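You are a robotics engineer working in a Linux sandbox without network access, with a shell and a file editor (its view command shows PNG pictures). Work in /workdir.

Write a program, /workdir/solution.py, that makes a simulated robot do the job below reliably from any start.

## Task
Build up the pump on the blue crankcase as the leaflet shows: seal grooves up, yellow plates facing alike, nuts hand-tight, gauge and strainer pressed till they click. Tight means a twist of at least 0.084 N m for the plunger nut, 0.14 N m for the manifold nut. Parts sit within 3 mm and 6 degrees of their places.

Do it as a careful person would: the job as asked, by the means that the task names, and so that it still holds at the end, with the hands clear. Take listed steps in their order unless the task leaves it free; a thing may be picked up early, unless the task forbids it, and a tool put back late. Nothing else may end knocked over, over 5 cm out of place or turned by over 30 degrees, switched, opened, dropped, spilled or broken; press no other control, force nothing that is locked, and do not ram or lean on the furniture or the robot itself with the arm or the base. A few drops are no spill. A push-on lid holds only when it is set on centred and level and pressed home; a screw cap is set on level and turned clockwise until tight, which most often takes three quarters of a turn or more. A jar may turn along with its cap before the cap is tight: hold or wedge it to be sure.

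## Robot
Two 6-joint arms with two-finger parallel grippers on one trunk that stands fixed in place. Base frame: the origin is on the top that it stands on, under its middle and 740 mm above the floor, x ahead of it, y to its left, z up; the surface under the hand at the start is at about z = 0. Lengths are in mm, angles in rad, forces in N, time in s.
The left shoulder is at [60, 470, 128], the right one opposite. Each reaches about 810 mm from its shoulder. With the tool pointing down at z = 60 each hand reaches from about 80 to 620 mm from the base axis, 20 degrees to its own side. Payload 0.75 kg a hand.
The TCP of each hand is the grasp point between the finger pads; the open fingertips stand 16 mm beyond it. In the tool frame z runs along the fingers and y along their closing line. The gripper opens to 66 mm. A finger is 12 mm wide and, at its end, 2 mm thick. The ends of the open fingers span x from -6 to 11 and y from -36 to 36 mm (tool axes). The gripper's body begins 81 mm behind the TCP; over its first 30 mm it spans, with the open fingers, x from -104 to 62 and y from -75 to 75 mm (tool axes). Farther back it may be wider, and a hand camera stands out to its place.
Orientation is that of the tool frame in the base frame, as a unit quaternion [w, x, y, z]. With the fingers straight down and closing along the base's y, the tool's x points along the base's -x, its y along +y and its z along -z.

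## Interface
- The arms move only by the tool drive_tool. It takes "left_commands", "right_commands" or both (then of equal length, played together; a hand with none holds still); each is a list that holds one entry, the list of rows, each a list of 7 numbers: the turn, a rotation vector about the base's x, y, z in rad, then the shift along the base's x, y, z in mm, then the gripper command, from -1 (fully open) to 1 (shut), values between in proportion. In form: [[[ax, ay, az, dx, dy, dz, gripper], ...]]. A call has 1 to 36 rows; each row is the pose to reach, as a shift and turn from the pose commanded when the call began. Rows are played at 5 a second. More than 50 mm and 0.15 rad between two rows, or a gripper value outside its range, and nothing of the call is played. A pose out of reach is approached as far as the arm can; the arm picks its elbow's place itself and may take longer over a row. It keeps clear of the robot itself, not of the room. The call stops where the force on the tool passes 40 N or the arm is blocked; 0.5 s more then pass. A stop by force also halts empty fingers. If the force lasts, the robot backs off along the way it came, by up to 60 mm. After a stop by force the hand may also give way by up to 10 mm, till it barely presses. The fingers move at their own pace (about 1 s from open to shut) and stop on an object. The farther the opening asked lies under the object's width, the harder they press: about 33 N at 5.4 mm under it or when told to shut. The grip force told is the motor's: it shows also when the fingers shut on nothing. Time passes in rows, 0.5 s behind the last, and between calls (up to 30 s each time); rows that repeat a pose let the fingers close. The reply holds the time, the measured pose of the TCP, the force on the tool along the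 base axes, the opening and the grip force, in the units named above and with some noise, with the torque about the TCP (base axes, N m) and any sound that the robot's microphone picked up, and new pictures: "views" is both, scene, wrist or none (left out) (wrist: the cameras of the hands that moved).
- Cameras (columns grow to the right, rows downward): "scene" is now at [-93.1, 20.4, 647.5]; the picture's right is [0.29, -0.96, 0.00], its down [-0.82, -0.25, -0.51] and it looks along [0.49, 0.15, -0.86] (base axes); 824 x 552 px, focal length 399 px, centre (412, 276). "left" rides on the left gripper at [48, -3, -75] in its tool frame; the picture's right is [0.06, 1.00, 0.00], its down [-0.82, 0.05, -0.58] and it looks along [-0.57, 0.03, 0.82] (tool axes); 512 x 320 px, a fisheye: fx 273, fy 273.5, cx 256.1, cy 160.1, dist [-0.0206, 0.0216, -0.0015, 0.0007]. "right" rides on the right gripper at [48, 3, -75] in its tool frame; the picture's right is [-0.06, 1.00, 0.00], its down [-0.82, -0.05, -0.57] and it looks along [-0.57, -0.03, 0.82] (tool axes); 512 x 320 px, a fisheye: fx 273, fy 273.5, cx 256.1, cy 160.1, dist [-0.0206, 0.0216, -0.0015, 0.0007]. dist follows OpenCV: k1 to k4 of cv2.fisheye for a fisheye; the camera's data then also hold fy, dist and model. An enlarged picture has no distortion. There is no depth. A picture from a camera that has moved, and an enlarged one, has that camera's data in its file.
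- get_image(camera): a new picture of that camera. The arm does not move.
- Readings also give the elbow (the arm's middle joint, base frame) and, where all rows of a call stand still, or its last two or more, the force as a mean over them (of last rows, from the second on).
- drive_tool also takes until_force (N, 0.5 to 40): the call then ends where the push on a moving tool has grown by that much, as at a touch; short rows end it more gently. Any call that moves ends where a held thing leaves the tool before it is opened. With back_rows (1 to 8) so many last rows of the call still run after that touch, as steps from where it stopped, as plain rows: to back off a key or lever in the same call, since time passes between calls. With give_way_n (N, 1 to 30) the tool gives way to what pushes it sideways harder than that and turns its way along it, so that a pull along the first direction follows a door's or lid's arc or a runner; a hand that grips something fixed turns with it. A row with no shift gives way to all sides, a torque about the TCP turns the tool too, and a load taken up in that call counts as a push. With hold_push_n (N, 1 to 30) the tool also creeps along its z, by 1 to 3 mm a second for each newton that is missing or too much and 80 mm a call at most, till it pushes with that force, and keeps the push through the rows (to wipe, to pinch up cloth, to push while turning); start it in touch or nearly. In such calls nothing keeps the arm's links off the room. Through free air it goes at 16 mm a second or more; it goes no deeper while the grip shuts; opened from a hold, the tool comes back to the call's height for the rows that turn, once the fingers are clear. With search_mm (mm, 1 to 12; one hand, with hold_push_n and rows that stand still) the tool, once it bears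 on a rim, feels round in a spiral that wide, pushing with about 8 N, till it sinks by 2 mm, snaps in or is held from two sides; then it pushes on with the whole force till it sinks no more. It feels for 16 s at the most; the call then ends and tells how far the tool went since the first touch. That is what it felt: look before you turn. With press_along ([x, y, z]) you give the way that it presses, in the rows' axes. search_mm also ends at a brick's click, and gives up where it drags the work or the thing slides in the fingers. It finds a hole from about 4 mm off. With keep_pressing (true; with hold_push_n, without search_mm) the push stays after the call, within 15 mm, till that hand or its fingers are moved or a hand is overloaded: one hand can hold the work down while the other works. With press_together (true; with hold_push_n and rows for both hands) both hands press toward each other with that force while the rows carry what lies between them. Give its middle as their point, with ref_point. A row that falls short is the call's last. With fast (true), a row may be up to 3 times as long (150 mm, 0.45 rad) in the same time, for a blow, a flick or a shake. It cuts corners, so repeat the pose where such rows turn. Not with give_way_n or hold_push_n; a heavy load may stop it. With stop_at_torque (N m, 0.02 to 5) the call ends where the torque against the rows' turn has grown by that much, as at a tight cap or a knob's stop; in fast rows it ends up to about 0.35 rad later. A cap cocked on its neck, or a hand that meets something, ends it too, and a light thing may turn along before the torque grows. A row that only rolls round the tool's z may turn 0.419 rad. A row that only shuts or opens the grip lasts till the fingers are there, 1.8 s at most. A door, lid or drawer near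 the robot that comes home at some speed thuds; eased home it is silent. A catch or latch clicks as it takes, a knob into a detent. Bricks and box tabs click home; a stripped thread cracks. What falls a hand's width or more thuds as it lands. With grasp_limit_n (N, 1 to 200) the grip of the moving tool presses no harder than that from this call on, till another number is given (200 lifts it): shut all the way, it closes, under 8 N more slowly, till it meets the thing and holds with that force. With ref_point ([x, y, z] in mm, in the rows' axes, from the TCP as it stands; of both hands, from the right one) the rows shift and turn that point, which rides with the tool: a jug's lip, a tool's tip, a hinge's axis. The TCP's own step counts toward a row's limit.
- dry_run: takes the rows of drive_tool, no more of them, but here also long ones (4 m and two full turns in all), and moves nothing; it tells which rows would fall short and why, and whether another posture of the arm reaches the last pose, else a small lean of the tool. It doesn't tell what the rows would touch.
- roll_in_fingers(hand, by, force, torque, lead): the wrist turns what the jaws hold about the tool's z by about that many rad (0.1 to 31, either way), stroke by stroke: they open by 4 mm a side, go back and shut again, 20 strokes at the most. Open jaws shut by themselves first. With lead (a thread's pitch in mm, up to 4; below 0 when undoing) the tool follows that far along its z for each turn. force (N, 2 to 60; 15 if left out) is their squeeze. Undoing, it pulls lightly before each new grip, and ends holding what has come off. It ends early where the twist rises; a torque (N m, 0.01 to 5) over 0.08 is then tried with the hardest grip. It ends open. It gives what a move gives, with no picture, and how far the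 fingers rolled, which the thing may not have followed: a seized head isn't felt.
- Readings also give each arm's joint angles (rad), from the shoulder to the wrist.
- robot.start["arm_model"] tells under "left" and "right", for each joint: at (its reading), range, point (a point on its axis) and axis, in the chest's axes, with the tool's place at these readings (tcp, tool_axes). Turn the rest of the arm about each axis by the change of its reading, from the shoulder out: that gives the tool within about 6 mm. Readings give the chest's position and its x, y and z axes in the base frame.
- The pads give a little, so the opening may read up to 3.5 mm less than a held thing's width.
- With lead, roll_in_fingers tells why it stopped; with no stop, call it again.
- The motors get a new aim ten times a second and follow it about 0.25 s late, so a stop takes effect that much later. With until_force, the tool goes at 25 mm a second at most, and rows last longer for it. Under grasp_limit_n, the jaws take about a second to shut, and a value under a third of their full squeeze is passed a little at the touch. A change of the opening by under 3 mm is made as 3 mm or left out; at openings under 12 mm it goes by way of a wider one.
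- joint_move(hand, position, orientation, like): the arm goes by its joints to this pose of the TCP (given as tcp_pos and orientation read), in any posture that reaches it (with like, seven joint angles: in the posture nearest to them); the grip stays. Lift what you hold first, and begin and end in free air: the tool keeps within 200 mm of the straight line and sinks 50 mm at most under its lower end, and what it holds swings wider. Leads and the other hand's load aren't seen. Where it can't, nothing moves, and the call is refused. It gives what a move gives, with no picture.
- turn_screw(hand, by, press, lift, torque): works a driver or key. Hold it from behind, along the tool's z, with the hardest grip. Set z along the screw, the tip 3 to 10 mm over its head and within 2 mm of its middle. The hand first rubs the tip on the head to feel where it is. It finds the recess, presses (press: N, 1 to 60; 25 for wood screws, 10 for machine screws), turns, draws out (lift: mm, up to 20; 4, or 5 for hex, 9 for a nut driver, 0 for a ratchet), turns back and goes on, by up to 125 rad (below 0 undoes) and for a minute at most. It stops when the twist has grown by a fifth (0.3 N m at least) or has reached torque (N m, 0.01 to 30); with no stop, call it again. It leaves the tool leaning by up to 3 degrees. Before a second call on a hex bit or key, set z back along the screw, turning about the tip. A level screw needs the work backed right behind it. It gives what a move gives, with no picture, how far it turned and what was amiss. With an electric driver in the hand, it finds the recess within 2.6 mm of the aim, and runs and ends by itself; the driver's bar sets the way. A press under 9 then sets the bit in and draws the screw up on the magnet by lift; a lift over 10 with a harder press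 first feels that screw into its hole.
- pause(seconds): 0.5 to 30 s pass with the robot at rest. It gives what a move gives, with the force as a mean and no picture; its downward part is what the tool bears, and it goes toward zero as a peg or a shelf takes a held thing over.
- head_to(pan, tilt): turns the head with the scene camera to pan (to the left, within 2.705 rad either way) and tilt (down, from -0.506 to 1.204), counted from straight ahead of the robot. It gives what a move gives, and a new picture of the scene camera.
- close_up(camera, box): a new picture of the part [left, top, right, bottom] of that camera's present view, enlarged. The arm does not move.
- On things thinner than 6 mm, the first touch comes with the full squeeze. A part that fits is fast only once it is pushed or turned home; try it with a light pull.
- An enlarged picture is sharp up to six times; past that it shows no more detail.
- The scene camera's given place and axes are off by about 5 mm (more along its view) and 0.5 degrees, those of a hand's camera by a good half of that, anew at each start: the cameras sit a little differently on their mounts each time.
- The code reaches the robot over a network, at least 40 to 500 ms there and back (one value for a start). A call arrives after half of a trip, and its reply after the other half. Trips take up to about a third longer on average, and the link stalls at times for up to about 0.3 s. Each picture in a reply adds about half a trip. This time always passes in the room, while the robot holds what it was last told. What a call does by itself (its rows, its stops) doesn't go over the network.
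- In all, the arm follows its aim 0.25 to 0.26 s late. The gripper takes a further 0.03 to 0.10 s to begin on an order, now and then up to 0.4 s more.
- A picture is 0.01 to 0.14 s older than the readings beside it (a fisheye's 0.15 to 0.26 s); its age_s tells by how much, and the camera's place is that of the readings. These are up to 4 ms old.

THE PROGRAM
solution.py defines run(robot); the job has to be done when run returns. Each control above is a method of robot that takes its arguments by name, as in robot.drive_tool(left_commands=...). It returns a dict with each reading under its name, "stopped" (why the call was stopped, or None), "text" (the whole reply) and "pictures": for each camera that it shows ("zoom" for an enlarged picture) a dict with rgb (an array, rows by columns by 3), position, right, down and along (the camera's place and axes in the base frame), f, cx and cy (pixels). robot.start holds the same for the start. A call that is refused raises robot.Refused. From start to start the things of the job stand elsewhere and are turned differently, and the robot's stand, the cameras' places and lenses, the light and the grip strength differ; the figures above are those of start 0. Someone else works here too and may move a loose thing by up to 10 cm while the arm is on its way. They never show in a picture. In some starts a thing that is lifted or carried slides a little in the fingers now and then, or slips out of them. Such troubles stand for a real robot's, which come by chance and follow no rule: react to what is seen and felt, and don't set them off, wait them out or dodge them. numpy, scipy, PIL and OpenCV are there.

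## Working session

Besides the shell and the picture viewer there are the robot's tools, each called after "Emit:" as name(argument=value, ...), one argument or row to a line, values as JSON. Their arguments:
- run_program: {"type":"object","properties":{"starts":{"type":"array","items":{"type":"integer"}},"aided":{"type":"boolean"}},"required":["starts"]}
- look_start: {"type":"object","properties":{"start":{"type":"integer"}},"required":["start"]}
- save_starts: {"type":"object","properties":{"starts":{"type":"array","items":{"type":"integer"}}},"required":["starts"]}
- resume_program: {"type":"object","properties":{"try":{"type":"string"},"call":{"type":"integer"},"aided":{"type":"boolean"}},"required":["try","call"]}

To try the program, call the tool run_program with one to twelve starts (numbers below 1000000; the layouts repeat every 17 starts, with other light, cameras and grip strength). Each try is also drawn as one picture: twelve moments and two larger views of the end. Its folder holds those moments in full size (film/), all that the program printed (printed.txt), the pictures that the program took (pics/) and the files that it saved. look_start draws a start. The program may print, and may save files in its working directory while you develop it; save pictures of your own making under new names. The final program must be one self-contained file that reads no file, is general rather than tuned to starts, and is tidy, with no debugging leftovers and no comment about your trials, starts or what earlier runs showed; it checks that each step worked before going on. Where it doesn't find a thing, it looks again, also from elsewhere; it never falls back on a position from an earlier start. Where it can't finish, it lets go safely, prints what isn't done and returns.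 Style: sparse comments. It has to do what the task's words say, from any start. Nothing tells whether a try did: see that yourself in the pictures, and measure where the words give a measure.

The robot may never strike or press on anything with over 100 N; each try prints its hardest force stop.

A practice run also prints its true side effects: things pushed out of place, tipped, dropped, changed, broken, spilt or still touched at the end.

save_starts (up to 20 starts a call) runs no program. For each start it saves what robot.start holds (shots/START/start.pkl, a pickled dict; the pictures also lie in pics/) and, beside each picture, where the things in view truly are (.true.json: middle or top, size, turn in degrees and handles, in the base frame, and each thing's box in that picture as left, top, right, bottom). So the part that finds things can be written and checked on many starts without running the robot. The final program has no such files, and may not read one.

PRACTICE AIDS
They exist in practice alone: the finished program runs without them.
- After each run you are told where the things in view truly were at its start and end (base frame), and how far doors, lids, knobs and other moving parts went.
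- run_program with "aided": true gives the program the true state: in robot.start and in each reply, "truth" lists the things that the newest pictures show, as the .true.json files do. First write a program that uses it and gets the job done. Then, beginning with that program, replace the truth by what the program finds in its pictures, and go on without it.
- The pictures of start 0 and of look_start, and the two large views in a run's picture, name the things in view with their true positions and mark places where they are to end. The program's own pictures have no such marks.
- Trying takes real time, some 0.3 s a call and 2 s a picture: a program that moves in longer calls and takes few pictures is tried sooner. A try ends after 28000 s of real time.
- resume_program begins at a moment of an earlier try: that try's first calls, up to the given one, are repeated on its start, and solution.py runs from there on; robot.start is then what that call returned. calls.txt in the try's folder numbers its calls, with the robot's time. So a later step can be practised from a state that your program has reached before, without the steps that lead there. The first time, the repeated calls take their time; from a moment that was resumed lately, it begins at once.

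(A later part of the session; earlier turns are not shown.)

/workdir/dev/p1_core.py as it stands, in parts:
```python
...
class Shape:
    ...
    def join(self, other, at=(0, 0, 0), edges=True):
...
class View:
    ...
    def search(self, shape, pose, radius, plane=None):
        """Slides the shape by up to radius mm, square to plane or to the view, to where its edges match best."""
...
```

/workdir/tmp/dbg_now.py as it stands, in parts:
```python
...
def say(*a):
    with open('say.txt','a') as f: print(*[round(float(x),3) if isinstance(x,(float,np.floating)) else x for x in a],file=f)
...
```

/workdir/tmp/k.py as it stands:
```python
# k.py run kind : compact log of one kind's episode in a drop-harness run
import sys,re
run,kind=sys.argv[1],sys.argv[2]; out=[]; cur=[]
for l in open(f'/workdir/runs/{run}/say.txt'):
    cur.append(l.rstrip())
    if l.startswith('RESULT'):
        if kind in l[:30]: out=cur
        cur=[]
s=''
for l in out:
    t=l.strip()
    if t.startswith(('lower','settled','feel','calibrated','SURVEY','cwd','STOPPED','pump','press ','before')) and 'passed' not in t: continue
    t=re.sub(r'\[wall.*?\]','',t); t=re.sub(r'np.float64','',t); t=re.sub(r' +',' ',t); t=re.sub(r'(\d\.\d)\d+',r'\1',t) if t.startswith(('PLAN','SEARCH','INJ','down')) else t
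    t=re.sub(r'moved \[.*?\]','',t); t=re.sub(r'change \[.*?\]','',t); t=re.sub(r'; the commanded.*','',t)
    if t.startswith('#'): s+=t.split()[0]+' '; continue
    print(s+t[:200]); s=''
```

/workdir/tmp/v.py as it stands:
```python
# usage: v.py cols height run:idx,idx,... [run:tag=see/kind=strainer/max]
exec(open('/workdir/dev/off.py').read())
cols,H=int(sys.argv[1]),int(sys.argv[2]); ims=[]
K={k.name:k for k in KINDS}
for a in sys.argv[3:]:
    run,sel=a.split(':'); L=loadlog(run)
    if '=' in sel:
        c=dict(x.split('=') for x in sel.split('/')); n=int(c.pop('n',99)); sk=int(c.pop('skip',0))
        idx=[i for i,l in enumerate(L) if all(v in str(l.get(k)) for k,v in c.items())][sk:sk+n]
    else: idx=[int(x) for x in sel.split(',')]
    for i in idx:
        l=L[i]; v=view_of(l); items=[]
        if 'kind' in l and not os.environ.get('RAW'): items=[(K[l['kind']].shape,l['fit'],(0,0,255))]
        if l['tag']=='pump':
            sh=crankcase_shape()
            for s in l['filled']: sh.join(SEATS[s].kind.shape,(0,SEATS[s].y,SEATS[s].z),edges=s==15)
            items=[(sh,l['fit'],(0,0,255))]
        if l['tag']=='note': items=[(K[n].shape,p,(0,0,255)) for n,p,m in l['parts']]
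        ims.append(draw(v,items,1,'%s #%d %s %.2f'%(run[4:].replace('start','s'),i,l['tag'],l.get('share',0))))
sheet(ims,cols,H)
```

View /workdir/tmp/o.png

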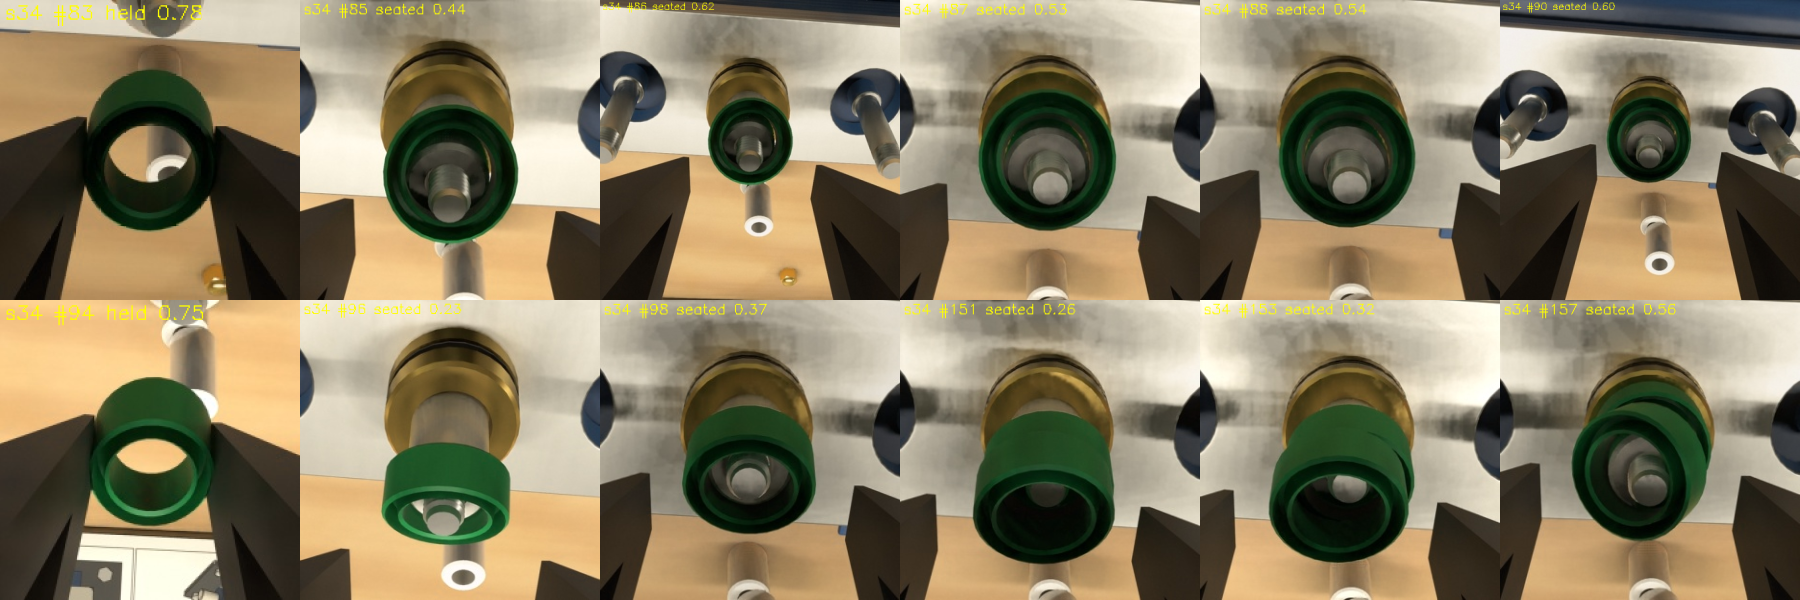

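```bash
cd /workdir; cat > tmp/w.py <<'EOF'
import glob,re,sys
kind=sys.argv[1]
for f in sorted(glob.glob('runs/%s_start*/say.txt'%sys.argv[2])):
    cur=None; 
    for l in open(f):
        t=l.split()
        if l.startswith('PLAN'):
            if cur and len(cur)>1: print(f[9:16],' '.join(cur))
            cur=['lean '+t[t.index('lean')+1]] if kind in l[:25] else None
        elif cur is not None:
            if t[0]=='shut': cur.append('shut %s/%s'%(t[1],t[2]))
            if t[0]=='peck': cur.append('peck %s w%s'%(t[-3],t[-2]))
            if t[0]=='home': cur.append('home %s w%s'%(t[1],t[2]))
            if t[0]=='pressed': cur.append('pr %s w%s'%(t[1],t[2]))
            if t[0]=='seated': m=re.search(r'([-\d.]+) *\] (\S+)',l); cur.append('seen %s(%s)'%(m[1],m[2][:4]))
            if t[0]=='after': cur.append('TAMP %s w%s'%(t[2],t[3]))
            if t[0]=='TROUBLE': cur.append('!!'+' '.join(t[1:-5])[-22:])
            if t[0]=='TEXT' and 'snap' in l: cur.append('SNAP')
    if cur and len(cur)>1: print(f[9:16],' '.join(cur))
EOF
python tmp/w.py water 034; echo;  python tmp/w.py water 035 | grep peck | cut -c1-330
```

```text
start17 lean 0.4 shut 19.2/1.9 peck -0.293 w23.2 home -2.281 w22.9 seen -0.64(0.67) TAMP 0.119 w20.5 seen 1.18(0.77)
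start17 lean 0 shut 18.6/2.3 peck 0.62 w22.9 home -1.796 w22.9 seen -0.66(0.69) TAMP 0.521 w20.1 seen 1.87(0.56)
start17 lean 0.4 shut 18.6/2.4 peck -0.352 w23.2 home -1.378 w22.9 seen 0.81(0.78) TAMP -0.197 w18.0 seen 1.48(0.86)
start18 lean 0.2 shut 17.8/3.2 peck 0.684 w22.6 home -1.379 w23.0 seen -0.18(0.71) TAMP -1.581 w18.2 seen -0.43(0.69)
start18 lean 0.4 shut 18.6/2.7 peck 1.53 w18.6 peck -0.735 w23.0 home -2.92 w23.0 seen -0.51(0.80) TAMP -0.325 w19.8 seen -0.01(0.87)
start18 lean 0.2 shut 18.4/3.2 peck -0.532 w22.8 home -1.808 w23.0 seen 1.11(0.70) TAMP 0.5 w19.8 seen 0.31(0.54)
start20 lean 0 shut 17.9/3.8 peck -2.687 w23.0 home -3.259 w23.0 seen 1.26(0.89) TAMP 0.078 w19.8 seen 0.93(0.85)
start20 lean 0 shut 19.2/2.7 peck -4.035 w23.7 home -1.568 w23.7 seen -0.54(0.59) TAMP 0.532 w18.9 seen 0.7(0.54)
start20 lean 0.4 shut 18.9/2.9 peck 0.383 w23.4 home -0.255 w23.7 seen 0.1(0.75) TAMP 0.109 w17.9 seen 0.19(0.81)
start21 lean 0.2 shut 18.0/3.9 peck 0.638 w23.6 home -1.82 w23.6 seen 0.86(0.85) TAMP -0.431 w19.2 seen 0.85(0.78)
start21 lean 0.4 shut 18.6/2.9 peck -0.746 w23.6 home 10.53 w23.6 seen -0.34(0.89) TAMP 0.108 w18.8 seen 0.06(0.77)
start21 lean 0 shut 17.8/3.4 peck -0.377 w17.6 home -1.666 w23.0 seen 1.38(0.77) TAMP -0.024 w20.0 seen 1.17(0.86)
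start22 lean 0 shut 18.4/2.8 peck -0.978 w23.1 home -1.708 w23.1 seen 0.68(0.75) TAMP -0.084 w18.3 seen -0.43(0.66)
start22 lean 0.2 shut 18.9/2.9 peck 0.624 w23.2 home -1.049 w23.6 seen 0.98(0.85) TAMP 0.431 w20.6 seen 1.7(0.88)
start22 lean -0.2 shut 16.8/4.4 peck -0.853 w23.1 home -2.012 w22.9 seen 0.65(0.52) TAMP 0.082 w19.9 seen -1.77(0.62)
start23 lean 0 shut 18.1/3.0 peck 0.138 w23.1 home -1.672 w23.1 seen -1.06(0.63) TAMP -0.103 w18.2 seen 1.24(0.65)
start23 lean 0 shut 17.4/3.9 peck 0.454 w23.0 home 4.741 w23.0 seen 9.69(0.62) TAMP -0.1 w20.0 seen 1.51(0.77)
start23 lean -0.2 shut 17.2/3.8 peck -0.031 w22.7 home -2.806 w23.0 seen 2.03(0.85) TAMP -0.42 w18.2 seen -0.43(0.71)
start24 lean 0.4 shut 18.1/2.7 peck 0.185 w23.1 home 15.173 w23.0 seen 6.89(0.39) seen 13.9(0.48) TAMP -0.216 w20.1 seen 0.37(0.82)
start24 lean -0.2 shut 18.0/3.6 peck -0.276 w22.9 home 6.201 w23.0 seen 6.07(0.59) TAMP -8.388 w23.0 seen 1.57(0.85)
start24 lean 0 shut 18.6/2.5
start24 lean 0 shut 19.0/2.7 peck -0.8 w23.8 home -3.575 w23.7 seen 1.82(0.84) TAMP 0.303 w17.8 seen 1.82(0.81)
start25 lean 0.2 shut 18.5/3.3 peck 4.86 w18.5 peck -3.224 w23.5 home -3.546 w23.8 seen -0.63(0.69) TAMP 0.12 w17.6 seen -0.48(0.52)
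start25 lean 0.2 shut 17.9/3.1 peck 3.721 w17.8 peck -1.44 w22.6 home -0.383 w23.0 seen 1.1(0.83) TAMP -0.808 w20.2 seen 2.06(0.77)
start25 lean 0.4 shut 18.0/3.6 peck 0.341 w23.4 home -1.268 w23.8 seen 0.12(0.78) TAMP 0.546 w17.8 seen 1.29(0.84)
start26 lean 0 shut 18.2/2.9 peck -2.302 w23.4 home -3.342 w23.1 seen 1.54(0.86) TAMP -0.116 w18.2 seen -0.22(0.74)
start26 lean 0 shut 17.5/3.5 peck -3.223 w23.1 home -2.51 w23.1 seen 0.66(0.74) TAMP 0.114 w18.2 seen 0.24(0.76)
start26 lean 0.2 shut 17.5/3.8 peck 0.513 w23.1 home -1.342 w23.1 seen 2.05(0.76) TAMP 0.148 w19.9 seen 1.11(0.62)
start27 lean 0 shut 17.0/4.3 peck -1.741 w22.7 home -1.918 w23.0 seen -0.81(0.56) TAMP -0.132 w19.8 seen 1.01(0.88)
start27 lean 0 shut 18.2/2.8 peck -0.034 w21.1 home -2.542 w23.0 seen 1.51(0.84) TAMP 0.188 w20.2 seen 0.55(0.59)
start27 lean 0 shut 19.2/1.6 peck 0.04 w22.7 home -1.774 w23.0 seen 1.11(0.82) TAMP -0.087 w18.2 seen 1.3(0.80)
start31 lean 0.2 shut 17.4/4.0 peck 0.067 w22.9 home -1.23 w23.1 seen 0.95(0.69) TAMP -1.233 w18.2 seen 0.82(0.65)
start31 lean 0.4 shut 17.7/4.2 peck 4.08 w0.0 !!eal is not in the hand seen 0.1(0.73) seen 0.46(0.81) TAMP -0.58 w18.2 seen 0.47(0.74)
start31 lean 0.4 shut 18.7/2.6 peck 2.665 w18.7 peck 0.075 w21.6 home -1.258 w22.9 seen 0.55(0.88) TAMP -0.047 w19.0 seen 0.7(0.89)

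start34 lean 0.2 shut 19.2/2.9 peck -1.876 w22.0 home -3.719 w21.1 seen 5.43(0.44) seen 13.32(0.61) TAMP -8.248 w20.7 seen 3.32(0.53) TAMP -7.906 w20.7 seen 8.49(0.54) TAMP -8.156 w20.7 seen -1.13(0.49) seen 11.24(0.60) !! seal does not go home
start34 lean 0.4 shut 17.3/3.5 peck 0.582 w17.3 home -0.763 w23.2 seen 9.37(0.22) seen 15.74(0.37) TAMP -8.265 w20.3 seen 9.07(0.36) seen 15.51(0.39) !!eal is not at its seat seen 15.32(0.35)
start34 lean 0 shut 18.8/2.6 peck -0.484 w18.8 home 19.531 w23.4 seen 8.75(0.25) seen 20.99(0.32) TAMP 24.384 w19.8 seen 6.09(0.31) seen 7.74(0.34) TAMP 18.222 w21.3 seen 6.56(0.38) seen 4.15(0.40) TAMP 0.856 w22.6 seen 1.61(0.56)
start35 lean 0.2 shut 18.5/3.1 peck 0.201 w18.5 home -1.34 w23.0 seen -1.31(0.49) seen -1.01(0.42) TAMP -0.408 w20.2 seen -1.12(0.58)
start37 lean -1.2 shut 18.6/3.2 peck -0.898 w20.2 home 0.68 w23.0 seen 0.95(0.92) TAMP 0.292 w18.7 seen 1.62(0.80)
start38 lean 0 shut 18.2/3.7 peck -0.523 w18.2 home 7.241 w24.3 seen 5.83(0.40) seen 6.87(0.42) TAMP 12.272 w21.8 seen 6.17(0.37) seen 8.36(0.41) TAMP 12.627 w20.5 seen 8.95(0.36) seen 6.23(0.39) TAMP 12.113 w19.8 seen 8.45(0.41) seen 13.21(0.42) !! seal does not go home
start38 lean 0.4 shut 18.6/3.3 peck 6.645 w18.2 peck -0.963 w22.7 home 9.068 w23.0 seen 1.6(0.85) TAMP 1.465 w17.6 seen 0.55(0.32) seen 0.62(0.36)
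start39 lean -1.05 shut 19.4/2.8 peck -0.07 w19.4 home -0.147 w23.5 seen 1.09(0.90) TAMP 0.395 w17.4 seen -0.44(0.62)
start40 lean 0.4 shut 18.0/3.5 peck -1.124 w20.5 home -0.502 w22.9 seen 0.72(0.87) TAMP -0.52 w18.6 seen 0.93(0.81)
start41 lean -1.05 shut 18.6/3.1 peck -1.494 w22.8 home 1.283 w23.2 seen 1.48(0.87) TAMP 1.02 w19.0 seen 1.56(0.86)
start42 lean 0.2 shut 18.5/2.5 peck -1.758 w19.8 home -2.13 w23.1 seen 1.28(0.72) TAMP -0.123 w18.2 seen 1.39(0.86)
start43 lean 0 shut 19.0/3.1 peck 0.65 w19.0 home -2.68 w21.1 seen 9.46(0.32) seen 9.29(0.39) TAMP 10.403 w19.4 seen 7.31(0.30) seen 14.7(0.39) TAMP 10.133 w19.0 seen 5.49(0.41) seen 5.52(0.45) TAMP 9.206 w19.0 seen 3.76(0.41) seen 12.73(0.50) !! seal does not go home
start43 lean 0.2 shut 17.7/3.9 peck 0.496 w17.7 home 7.768 w24.1 seen 7.09(0.26) seen 9.23(0.29) TAMP 9.391 w18.7 seen 4.27(0.42) seen 12.42(0.47) TAMP 9.43 w19.7 seen 3.95(0.40) seen 12.13(0.46) TAMP 8.66 w19.4 seen -1.57(0.40) seen 10.55(0.52) !! seal does not go home
start43 lean 0.2 shut 16.3/5.2 peck -2.515 w19.7 home -1.161 w23.1 seen 1.12(0.82) TAMP -0.327 w18.0 seen 1.26(0.88)
start44 lean 0 shut 17.5/3.9 peck 0.279 w23.0 home 12.716 w23.0 seen -0.(0.55) TAMP 2.594 w23.0 seen 10.36(0.63) TAMP 11.684 w18.0 seen 10.51(0.67) TAMP 11.387 w18.7 seen 6.87(0.53) !! seal does not go home
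start45 lean 0 shut 18.4/2.9 peck -1.165 w18.4 home -2.78 w23.2 seen -0.69(0.54) TAMP 0.424 w18.2 seen -0.29(0.53)
```

```bash
cd /workdir; python tmp/k.py 035_start42 strainer; echo; python tmp/k.py 035_start42 gauge | head -24; echo; python tmp/k.py 035_start37 gauge; echo;  python tmp/k.py 035_start35 gauge
```

```text
PLAN strainer [219.8 214.9 10.9] -> 21 left lean -0.9 merit 15.5 bold 0 t 856.1 
PLAN strainer [219.8 214.9 10.9] -> 21 left lean -0.9 merit 15.5 bold 0 t 856.1 
#95 see strainer [199.14 213.07 10.02]  0.562
reversed 0.562 52.311 -> 0.476 40.452
#96 see strainer [198.03 211.68 8.96]  0.527
reversed 0.527 47.974 -> 0.397 33.375
shut 20.5 32.8 [ 0.58 0.57 -0.3 ] 894.7
INJECTED drop at [283.5 76.8 185.3]
TROUBLE the left arm was stopped: the held thing left the tool 911.7 
#97 seated [-0.32 0.32 -1.98] 0.321 27.258
#111 SEARCH [272.2 71.0 0. ] [('strainer', 391.0, 96.0, 0, (0.6))] lacking 0 965.7
PLAN strainer [390.8 95.9 11.0] -> 21 right lean -0.7 merit 11.2 bold 0 t 965.7 
#112 see strainer [389.32 80.02 10.48]  0.058
reversed 0.058 3.857 -> 0.131 6.164
TROUBLE the strainer is not where it was 978.1 
#126 SEARCH [389.5 90.7 0. ] [('strainer', 391.0, 96.0, 0, (0.5))] lacking 0 1037.3
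PLAN strainer [390.6 95.7 11.0] -> 21 right lean -0.7 merit 9.5 bold 0 t 1037.3 
#127 see strainer [389.2 81.6 10.36]  0.094
reversed 0.094 6.454 -> 0.171 7.674
TROUBLE the strainer is not where it was 1049.5 
#156 SEARCH [387.3 91.5 0. ] [] lacking 1 1222.9
TROUBLE no strainer was found 1222.9 
RESULT strainer FAILED 367 ['the held thing left the tool', 'strainer is not where it was', 'strainer is not where it was', 'no strainer was found']

PLAN gauge [178.3 120.7 22.6] -> -21 left lean 0 merit 15.6 bold 0 t 1222.9 
PLAN gauge [178.3 120.7 22.6] -> -21 left lean 0 merit 15.6 bold 0 t 1222.9 
#157 see gauge [180.3 121.99 -0.45]  0.901
#158 see gauge [180.09 122.14 -1.18]  0.886
shut 39.3 33.1 [ 0.59 -1.16 0.06] 1242.4
TEXT 606 drive_tool ['heard: thud']
INJECTED drop at [254.9 40.1 209.6]
TROUBLE the left arm was stopped: the held thing left the tool 1256.8 
#178 SEARCH [254.5 41.1 0. ] [('gauge', 101.0, 94.0, 1, (0.6))] lacking 0 1400.0
PLAN gauge [100.8 93.6 22.4] -> -21 left lean 0 merit 13.6 bold 0 t 1400.0 
#179 see gauge [88.46 94.7 -0.24]  0.202
reversed 0.202 16.375 -> 0.235 15.743
TROUBLE the gauge is not where it was 1409.5 
#207 SEARCH [102.7 96.8 0. ] [('gauge', 101.0, 67.0, 1, (0.5))] lacking 0 1627.5
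PLAN gauge [100.6 66.7 22.6 ] -> -21 left lean 0 merit 12.9 bold 0 t 1627.5 
#208 see gauge [93.1 85.43 -0.29]  0.203
reversed 0.203 15.005 -> 0.319 21.358
TROUBLE the gauge is not where it was 1637.3 
#236 SEARCH [100.4 66.5 0. ] [('gauge', 114.0, 93.0, 0, (0.5))] lacking 0 1863.8
PLAN gauge [114.1 93.1 19.6] -> -21 left lean -1.2 merit -1.7 bold 0 t 1863.8 
#237 see gauge [124.29 98.09 19.11]  0.173
reversed 0.173 17.691 -> 0.238 15.978
TROUBLE the gauge is not where it was 1876.0 
#265 SEARCH [106.5 89.4 0. ] [('gauge', 104.0, 62.0, 1, (0.5))] lacking 0 2095.4

PLAN gauge [461.5 130.8 22.5] -> -21 left lean -0.2 merit 15.2 bold 0 t 1417.4 
PLAN gauge [461.5 130.8 22.5] -> -21 left lean -0.2 merit 15.2 bold 0 t 1417.4 
#140 see gauge [464.59 145.66 0.12]  0.081
TROUBLE the gauge is not where it was 1445.2 
#168 SEARCH [457.0 134.8 0. ] [('gauge', 487.0, 181.0, 0, (0.6))] lacking 0 1690.2
PLAN gauge [486.6 180.7 19.2] -> -21 left lean -0.9 merit 13.1 bold 0 t 1690.2 
#169 see gauge [511.87 190.25 19.27]  0.435
reversed 0.435 43.023 -> 0.765 49.731
TROUBLE the gauge lies the other way round 1700.6 
PLAN gauge [478.4 152.6 21.8 ] -> -21 left lean -1.0 merit 3.3 bold 0 t 1706.0 
#170 see gauge [466.94 138.94 22.28]  0.72
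reversed 0.72 73.424 -> 0.46 30.386
#171 see gauge [466.79 138.92 21.71]  0.83
reversed 0.83 82.209 -> 0.269 17.245
shut 39.0 23.6 [-0.84 -0.16 0.31] 1734.2
TEXT 660 drive_tool ['heard: thud']
INJECTED drop at [281.0 36.6 206.1]
TROUBLE the left arm was stopped: the held thing left the tool 1751.5 
#172 seated [-0.09 -0.08 11.15] 0.155 13.679
#184 SEARCH [279.0 23.0 0. ] [('gauge', 464.0, 184.0, 0, (0.6))] lacking 0 1810.5
PLAN gauge [464.4 184.2 19.5] -> -21 left lean -1.0 merit 7.6 bold 0 t 1810.5 
#185 see gauge [460.34 204.22 22.24]  0.511
reversed 0.511 51.13 -> 0.426 28.089
#186 see gauge [460.53 204.09 22.4 ]  0.473
reversed 0.473 46.853 -> 0.357 23.571
shut 39.0 24.0 [-0.82 0.5 -0.37] 1840.0
#187 held [-27.39 -0.2 31.89]  0.543 39.0
#188 peck (0, 0, 0) -0.918 39.0 1856.1
home -1.916 39.0 1861.9
pressed -8.979 39.0
pressed -10.262 39.0
#189 seated [-0.26 0.11 3.51] 0.217 20.423
#190 seated [-0.23 0.05 3.15] 0.22 20.704
after tamp -10.383 26.0
#191 seated [-0.18 -0.15 5.97] 0.247 20.541
#192 seated [0.04 0.15 7.86] 0.281 23.608
TROUBLE the gauge is not at its seat 1894.5 
#193 seated [0.17 0.12 1.77] 0.155 13.776
#221 SEARCH [272.5 32.1 0. ] [] lacking 1 2151.6
TROUBLE no gauge was found 2151.6 
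RESULT gauge FAILED 734 ['he gauge is not where it was', 'uge lies the other way round', 'the held thing left the tool', 'the gauge is not at its seat', 'no gauge was found']

PLAN gauge [249.6 203.5 22.5] -> -21 left lean 0 merit 15.5 bold 0 t 1143.2 
PLAN gauge [249.6 203.5 22.5] -> -21 left lean 0 merit 15.5 bold 0 t 1143.2 
#120 see gauge [250.28 204.26 -0.59]  0.748
#121 see gauge [250.1 203.96 -1.26]  0.725
shut 39.0 31.9 [ 0.69 -0.96 0.64] 1161.4
TEXT 543 drive_tool ['heard: thud']
INJECTED drop at [263.3 162.0 230.2]
TROUBLE the left arm was stopped: the held thing left the tool 1168.7 
#134 SEARCH [263.2 162.0 0. ] [('gauge', 337.0, 238.0, 1, (0.5))] lacking 0 1237.3
PLAN gauge [336.9 238.4 22.3] -> -21 left lean 0 merit 11.1 bold 0 t 1237.3 
#135 see gauge [311.82 216.02 0.85]  0.092
reversed 0.092 6.708 -> 0.092 6.233
TROUBLE the gauge is not where it was 1246.7 
#159 SEARCH [332.5 237.7 0. ] [('gauge', 325.0, 262.0, 0, (0.6))] lacking 0 1424.7
PLAN gauge [325.4 262.3 19.7 ] -> -21 left lean -1.0 merit 0.4 bold 0 t 1424.7 
#160 see gauge [306.04 279.93 22.82]  0.734
reversed 0.734 73.373 -> 0.424 27.986
#161 see gauge [306.27 280.09 22.46]  0.82
reversed 0.82 82.0 -> 0.301 19.568
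shut 38.9 32.4 [-0.26 0.14 -0.18] 1452.2
#162 held [-27.06 -0.32 31.66]  0.906 38.9
#163 peck (0, 0, 0) -0.235 38.9 1475.8
home 3.109 38.9 1481.4
pressed 3.007 38.9
pressed 0.763 38.9
#164 seated [ 0.54 -0.31 0.58] 0.223 20.555
#165 seated [ 0.86 -0.1 2.72] 0.22 20.214
after tamp 2.951 26.0
#166 seated [ 0.05 -0.15 -0.22] 0.209 17.786
#167 seated [-0.23 -0.08 3.5 ] 0.219 17.988
after tamp 2.895 25.9
#168 seated [ 0.03 0.09 -0.17] 0.225 19.316
#169 seated [-0.07 0.15 -0.36] 0.219 18.856
after tamp 3.054 25.9
#170 seated [-0.1 -0.01 2.93] 0.223 19.208
#171 seated [-0.02 -0.04 2.92] 0.218 18.764
TEXT 712 drive_tool ['heard: thud']
TROUBLE the gauge does not go home 1576.9 
#172 seated [-0.15 0.1 16.54] 0.161 14.62
#186 SEARCH [281.4 30.8 0. ] [('gauge', 404.0, 23.0, 1, (0.6))] lacking 0 1654.7
PLAN gauge [403.5 23.4 22.4] -> -21 left lean 0.2 merit 12.0 bold 0 t 1654.7 
#187 see gauge [414.75 36.39 -0.7 ]  0.182
reversed 0.182 15.669 -> 0.688 45.405
TROUBLE the gauge lies the other way round 1664.9 
PLAN gauge [423.8 20.0 20.5] -> [130.5 -26.2 19.5 ] right lean -2.3 merit 13.7 bold 0 t 1668.6 
#188 see gauge [420.05 18.8 45.09]  0.725
reversed 0.725 47.861 -> 0.107 10.439
#189 see gauge [419.97 18.46 44.58]  0.762
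reversed 0.762 47.225 -> 0.128 13.008
shut 39.2 33.0 [-0.19 -0.57 -0.17] 1704.0
#190 held [-26.75 0.22 -3.39]  0.605 39.2
down [130.9 -24.7 19.5 ] target [130.5 -26.2 19.5 ]
PLAN gauge [150.3 -13.5 19.5] -> -21 right lean -1.2 merit 3.0 bold 0 t 1730.4 
#191 see gauge [135.5 -26.73 24.09]  0.614
reversed 0.614 62.588 -> 0.333 22.287
TROUBLE there is no room to grip the gauge 1736.3 
PLAN gauge [154.9 -15.3 24.0] -> [138.7 -34.4 19.5 ] left lean -1.5 merit 12.5 bold 0 t 1741.8 
#192 see gauge [137.09 -28.76 23.48]  0.534
reversed 0.534 55.556 -> 0.318 21.31
#193 see gauge [136.88 -28.84 23.14]  0.652
reversed 0.652 67.766 -> 0.205 13.705
shut 39.0 33.5 [ 0.17 -0.62 -0.11] 1788.0
#194 held [-31.87 0.1 13.94]  0.721 39.0
down [138.4 -35.1 19.5 ] target [138.7 -34.4 19.5 ]
PLAN gauge [149.7 -15.6 19.3] -> -21 left lean -1.2 merit 4.3 bold 0 t 1803.5 
#195 see gauge [133.41 -31.62 22.32]  0.526
reversed 0.526 53.672 -> 0.381 25.534
#196 see gauge [133.07 -31.01 22.03]  0.571
reversed 0.571 58.249 -> 0.204 13.471
shut 38.8 32.7 [-1.03 0.85 -0.13] 1821.5
tight route 25.817 9
#197 held [-28.59 -0.26 27.12]  0.886 38.8
#198 peck (0, 0, 0) -5.835 38.8 1843.0
home 0.996 38.8 1847.5
TEXT 823 drive_tool ['heard: snap']
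pressed -0.1 38.8
#199 seated [-1.08 -0.55 0.15] 0.888 83.466
DONE gauge -21 high 0.151 t 1855.4 
RESULT gauge placed 712 ['the held thing left the tool', 'he gauge is not where it was', 'the gauge does not go home', 'uge lies the other way round', 'is no room to grip the gauge']
```

```bash
cd /workdir; python tmp/v.py 6 310 035_start42:95,96,97,112,179,237 035_start37:140,169,171,185,186,187,189 035_start35:135,161,162,164,187,189,190,191,193,196,197
```

```text
(no output)
```

View /workdir/tmp/o.png

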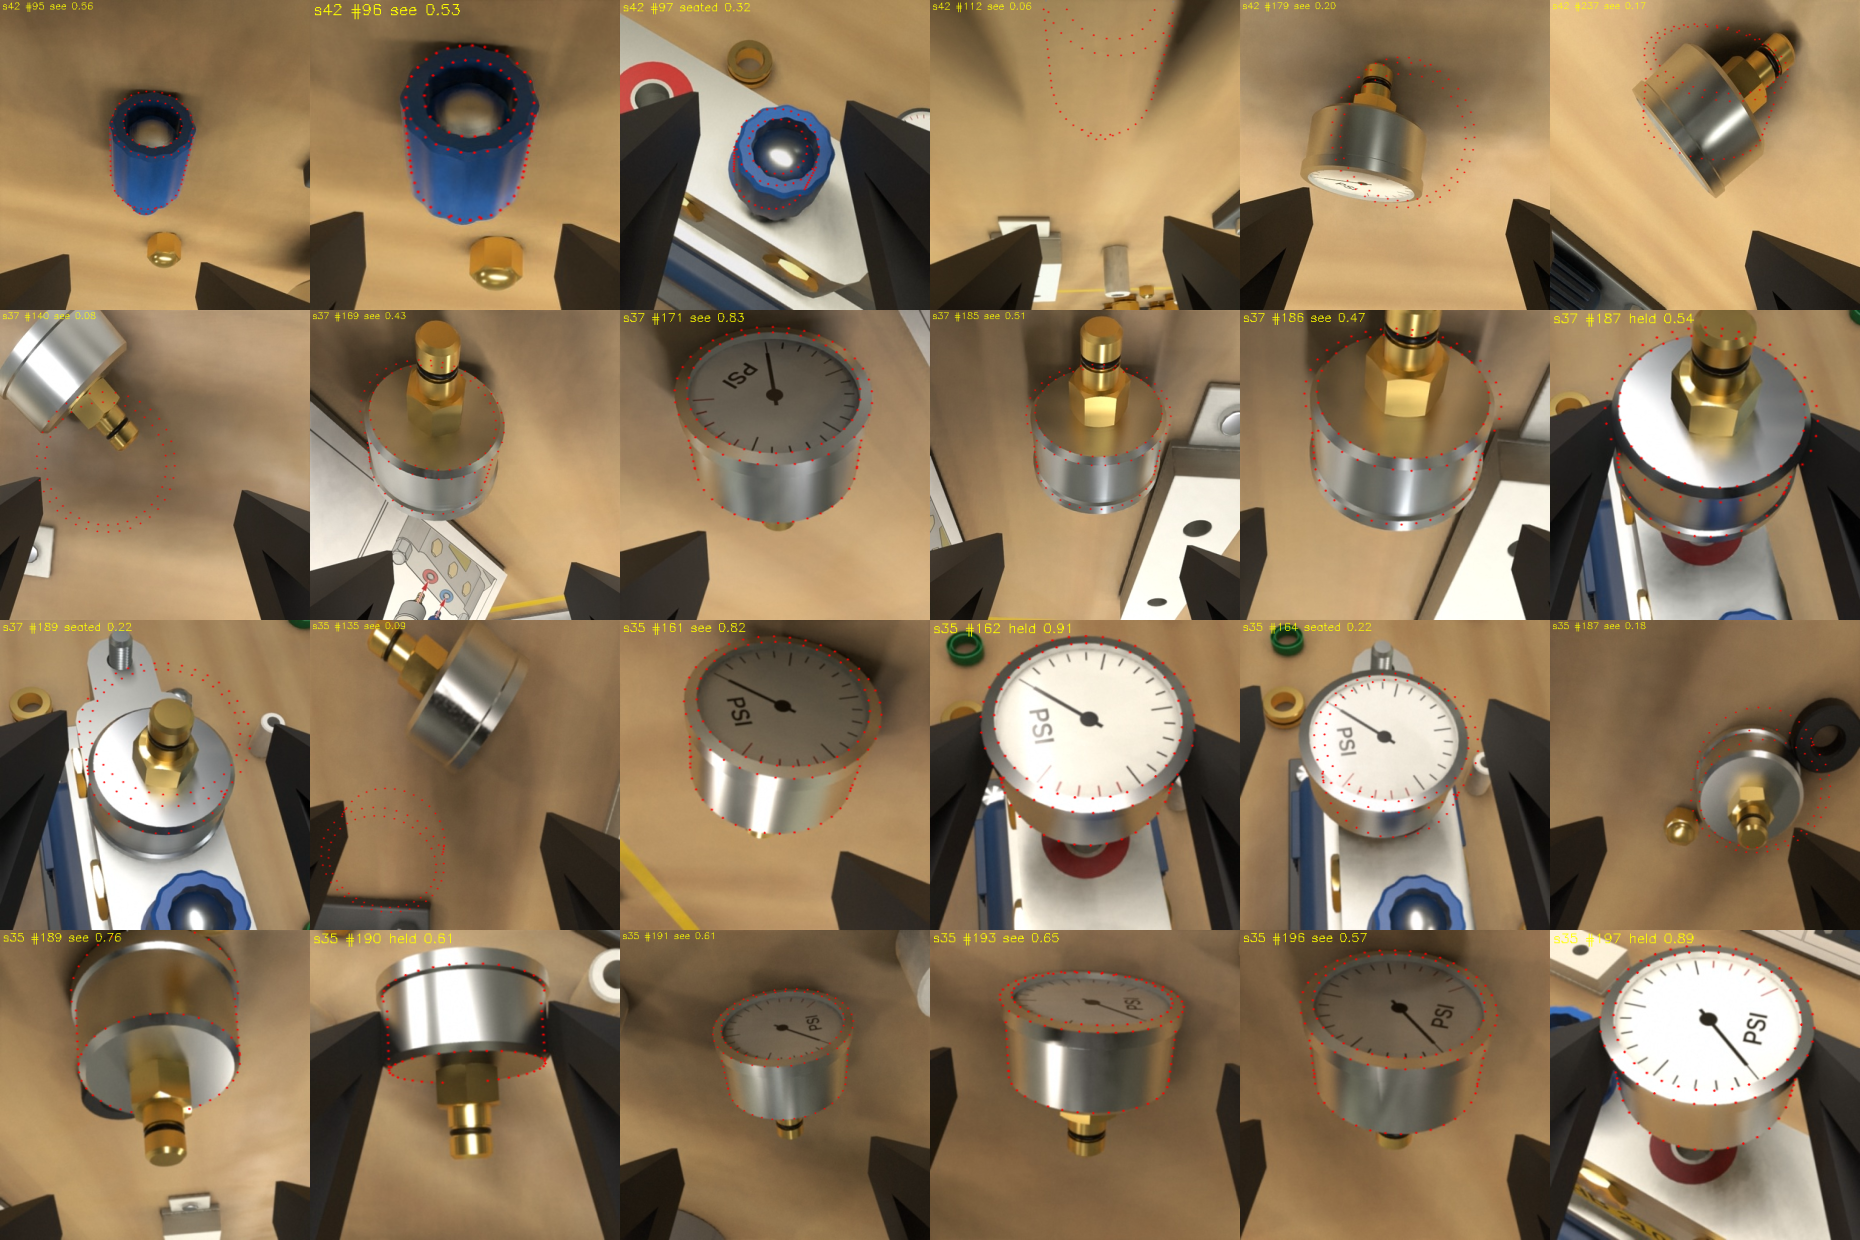

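```bash
cd /workdir; for f in runs/03[1234]_*/say.txt; do awk -v f=$f '/^PLAN/{p=$2" "$3; st="plan"} /^  shut/{st="shut@"$NF} /^  held/{st="held"} /^  peck/{st="peck"} /^  home/{st="home"} /^  range/{st="screw"} /^  down/{st="down"} /left the tool|not in the hand|thud/{ if(st!="screw" && $1!="feel" && $1!="stroke") print substr(f,6,12), p, st, substr($0,1,110)}' $f; done | cut -c1-200; echo; grep -h "^  held" runs/03[24]_*/say.txt | sed -e 's/.*change \[//' -e 's/\].*//' | awk '{a=sqrt($1*$1+$2*$2+$3*$3); b=sqrt($4*$4+$5*$5); if(a>3||b>2.5)print}' | wc -l;  grep -h "^  held" runs/03[24]_*/say.txt | wc -l
```

```text
031_start0/s manifold nut peck   STOPPED 313 drive_tool stopped in row 4 (left hand): the held thing left the tool; the commanded pose is now
031_start0/s manifold nut peck TROUBLE the manifold nut is not in the hand 698.6 [wall 425 cpu 42]
031_start2/s plunger nut peck   STOPPED 117 drive_tool stopped in row 4 (right hand): the held thing left the tool; the commanded pose is no
031_start2/s plunger nut peck TROUBLE the plunger nut is not in the hand 236.0 [wall 133 cpu 21]
031_start3/s water seal shut@609.6 TROUBLE the water seal is not in the hand 609.6 [wall 313 cpu 27]
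031_start6/s water seal shut@442.2 TROUBLE the water seal is not in the hand 442.2 [wall 223 cpu 35]
031_start6/s water seal shut@473.2 TROUBLE the water seal is not in the hand 473.2 [wall 238 cpu 38]
031_start6/s water seal shut@504.1 TROUBLE the water seal is not in the hand 504.1 [wall 253 cpu 40]
031_start7/s manifold nut held   STOPPED 121 drive_tool stopped in row 1 (right hand): the held thing left the tool; the commanded pose is no
031_start7/s manifold nut peck TROUBLE the manifold nut is not in the hand 302.8 [wall 166 cpu 22]
032_start0/s water seal home   STOPPED 832 drive_tool stopped in row 1 (left hand): the held thing left the tool; the commanded pose is now
032_start11/ water seal shut@1714.8   STOPPED 889 drive_tool stopped in row 3 (left hand): the held thing left the tool; the commanded pose is now
032_start11/ water seal shut@1714.8 TROUBLE the left arm was stopped in row 3 (left hand): the held thing left the tool; the commanded pose is now
032_start13/ water seal peck   STOPPED 929 drive_tool stopped in row 2 (right hand): the held thing left the tool; the commanded pose is no
032_start13/ manifold nut peck   STOPPED 1127 drive_tool stopped in row 3 (right hand): the held thing left the tool; the commanded pose is n
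032_start13/ manifold nut peck TROUBLE the manifold nut is not in the hand 2107.9 [wall 1303 cpu 134]
032_start14/ water seal home   STOPPED 954 drive_tool stopped in row 1 (right hand): the held thing left the tool; the commanded pose is no
032_start15/ plunger nut peck   STOPPED 509 drive_tool stopped in row 6 (left hand): the held thing left the tool; the commanded pose is now
032_start15/ plunger nut peck TROUBLE the plunger nut is not in the hand 1026.3 [wall 613 cpu 60]
032_start15/ water seal peck   STOPPED 866 drive_tool stopped in row 2 (right hand): the held thing left the tool; the commanded pose is no
032_start16/ water seal peck   STOPPED 809 drive_tool stopped in row 5 (left hand): the held thing left the tool; the commanded pose is now
032_start9/s plunger nut peck   STOPPED 681 drive_tool stopped in row 3 (right hand): the held thing left the tool; the commanded pose is no
032_start9/s plunger nut peck TROUBLE the plunger nut is not in the hand 1274.8 [wall 766 cpu 77]
032_start9/s water seal shut@1698.0   STOPPED 920 drive_tool stopped in row 8 (right hand): the held thing left the tool; the commanded pose is no
032_start9/s water seal shut@1698.0   TEXT 920 drive_tool ['heard: thud']
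032_start9/s water seal shut@1698.0 TROUBLE the right arm was stopped in row 8 (right hand): the held thing left the tool; the commanded pose is n
032_start9/s water seal home   STOPPED 1062 drive_tool stopped in row 2 (right hand): the held thing left the tool; the commanded pose is n
034_start18/ plunger nut peck   STOPPED 465 drive_tool stopped in row 8 (left hand): the held thing left the tool; the commanded pose is now
034_start18/ plunger nut peck TROUBLE the plunger nut is not in the hand 895.1 [wall 689 cpu 80]
034_start21/ manifold nut peck   STOPPED 1033 drive_tool stopped in row 3 (right hand): the held thing left the tool; the commanded pose is n
034_start21/ manifold nut peck TROUBLE the manifold nut is not in the hand 1945.5 [wall 1331 cpu 127]
034_start22/ manifold nut shut@1768.9   STOPPED 905 drive_tool stopped in row 8 (left hand): the held thing left the tool; the commanded pose is now
034_start22/ manifold nut shut@1768.9   TEXT 905 drive_tool ['heard: thud']
034_start22/ manifold nut shut@1768.9 TROUBLE the left arm was stopped in row 8 (left hand): the held thing left the tool; the commanded pose is now
034_start22/ gauge [332.88 shut@2546.4   STOPPED 1250 drive_tool stopped in row 20 (left hand): the held thing left the tool; the commanded pose is n
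034_start22/ gauge [332.88 shut@2546.4   TEXT 1250 drive_tool ['heard: thud']
034_start22/ gauge [332.88 shut@2546.4 TROUBLE the left arm was stopped in row 20 (left hand): the held thing left the tool; the commanded pose is no
034_start23/ gauge [423.31 home   TEXT 1404 drive_tool ['heard: thud']
034_start24/ manifold nut shut@2067.1   STOPPED 1126 drive_tool stopped in row 1 (left hand): the held thing left the tool; the commanded pose is no
034_start24/ manifold nut shut@2067.1 TROUBLE the left arm was stopped in row 1 (left hand): the held thing left the tool; the commanded pose is now
034_start31/ water seal held   STOPPED 894 drive_tool stopped in row 3 (right hand): the held thing left the tool; the commanded pose is no
034_start31/ water seal peck TROUBLE the water seal is not in the hand 2010.8 [wall 1279 cpu 121]

47
526
```

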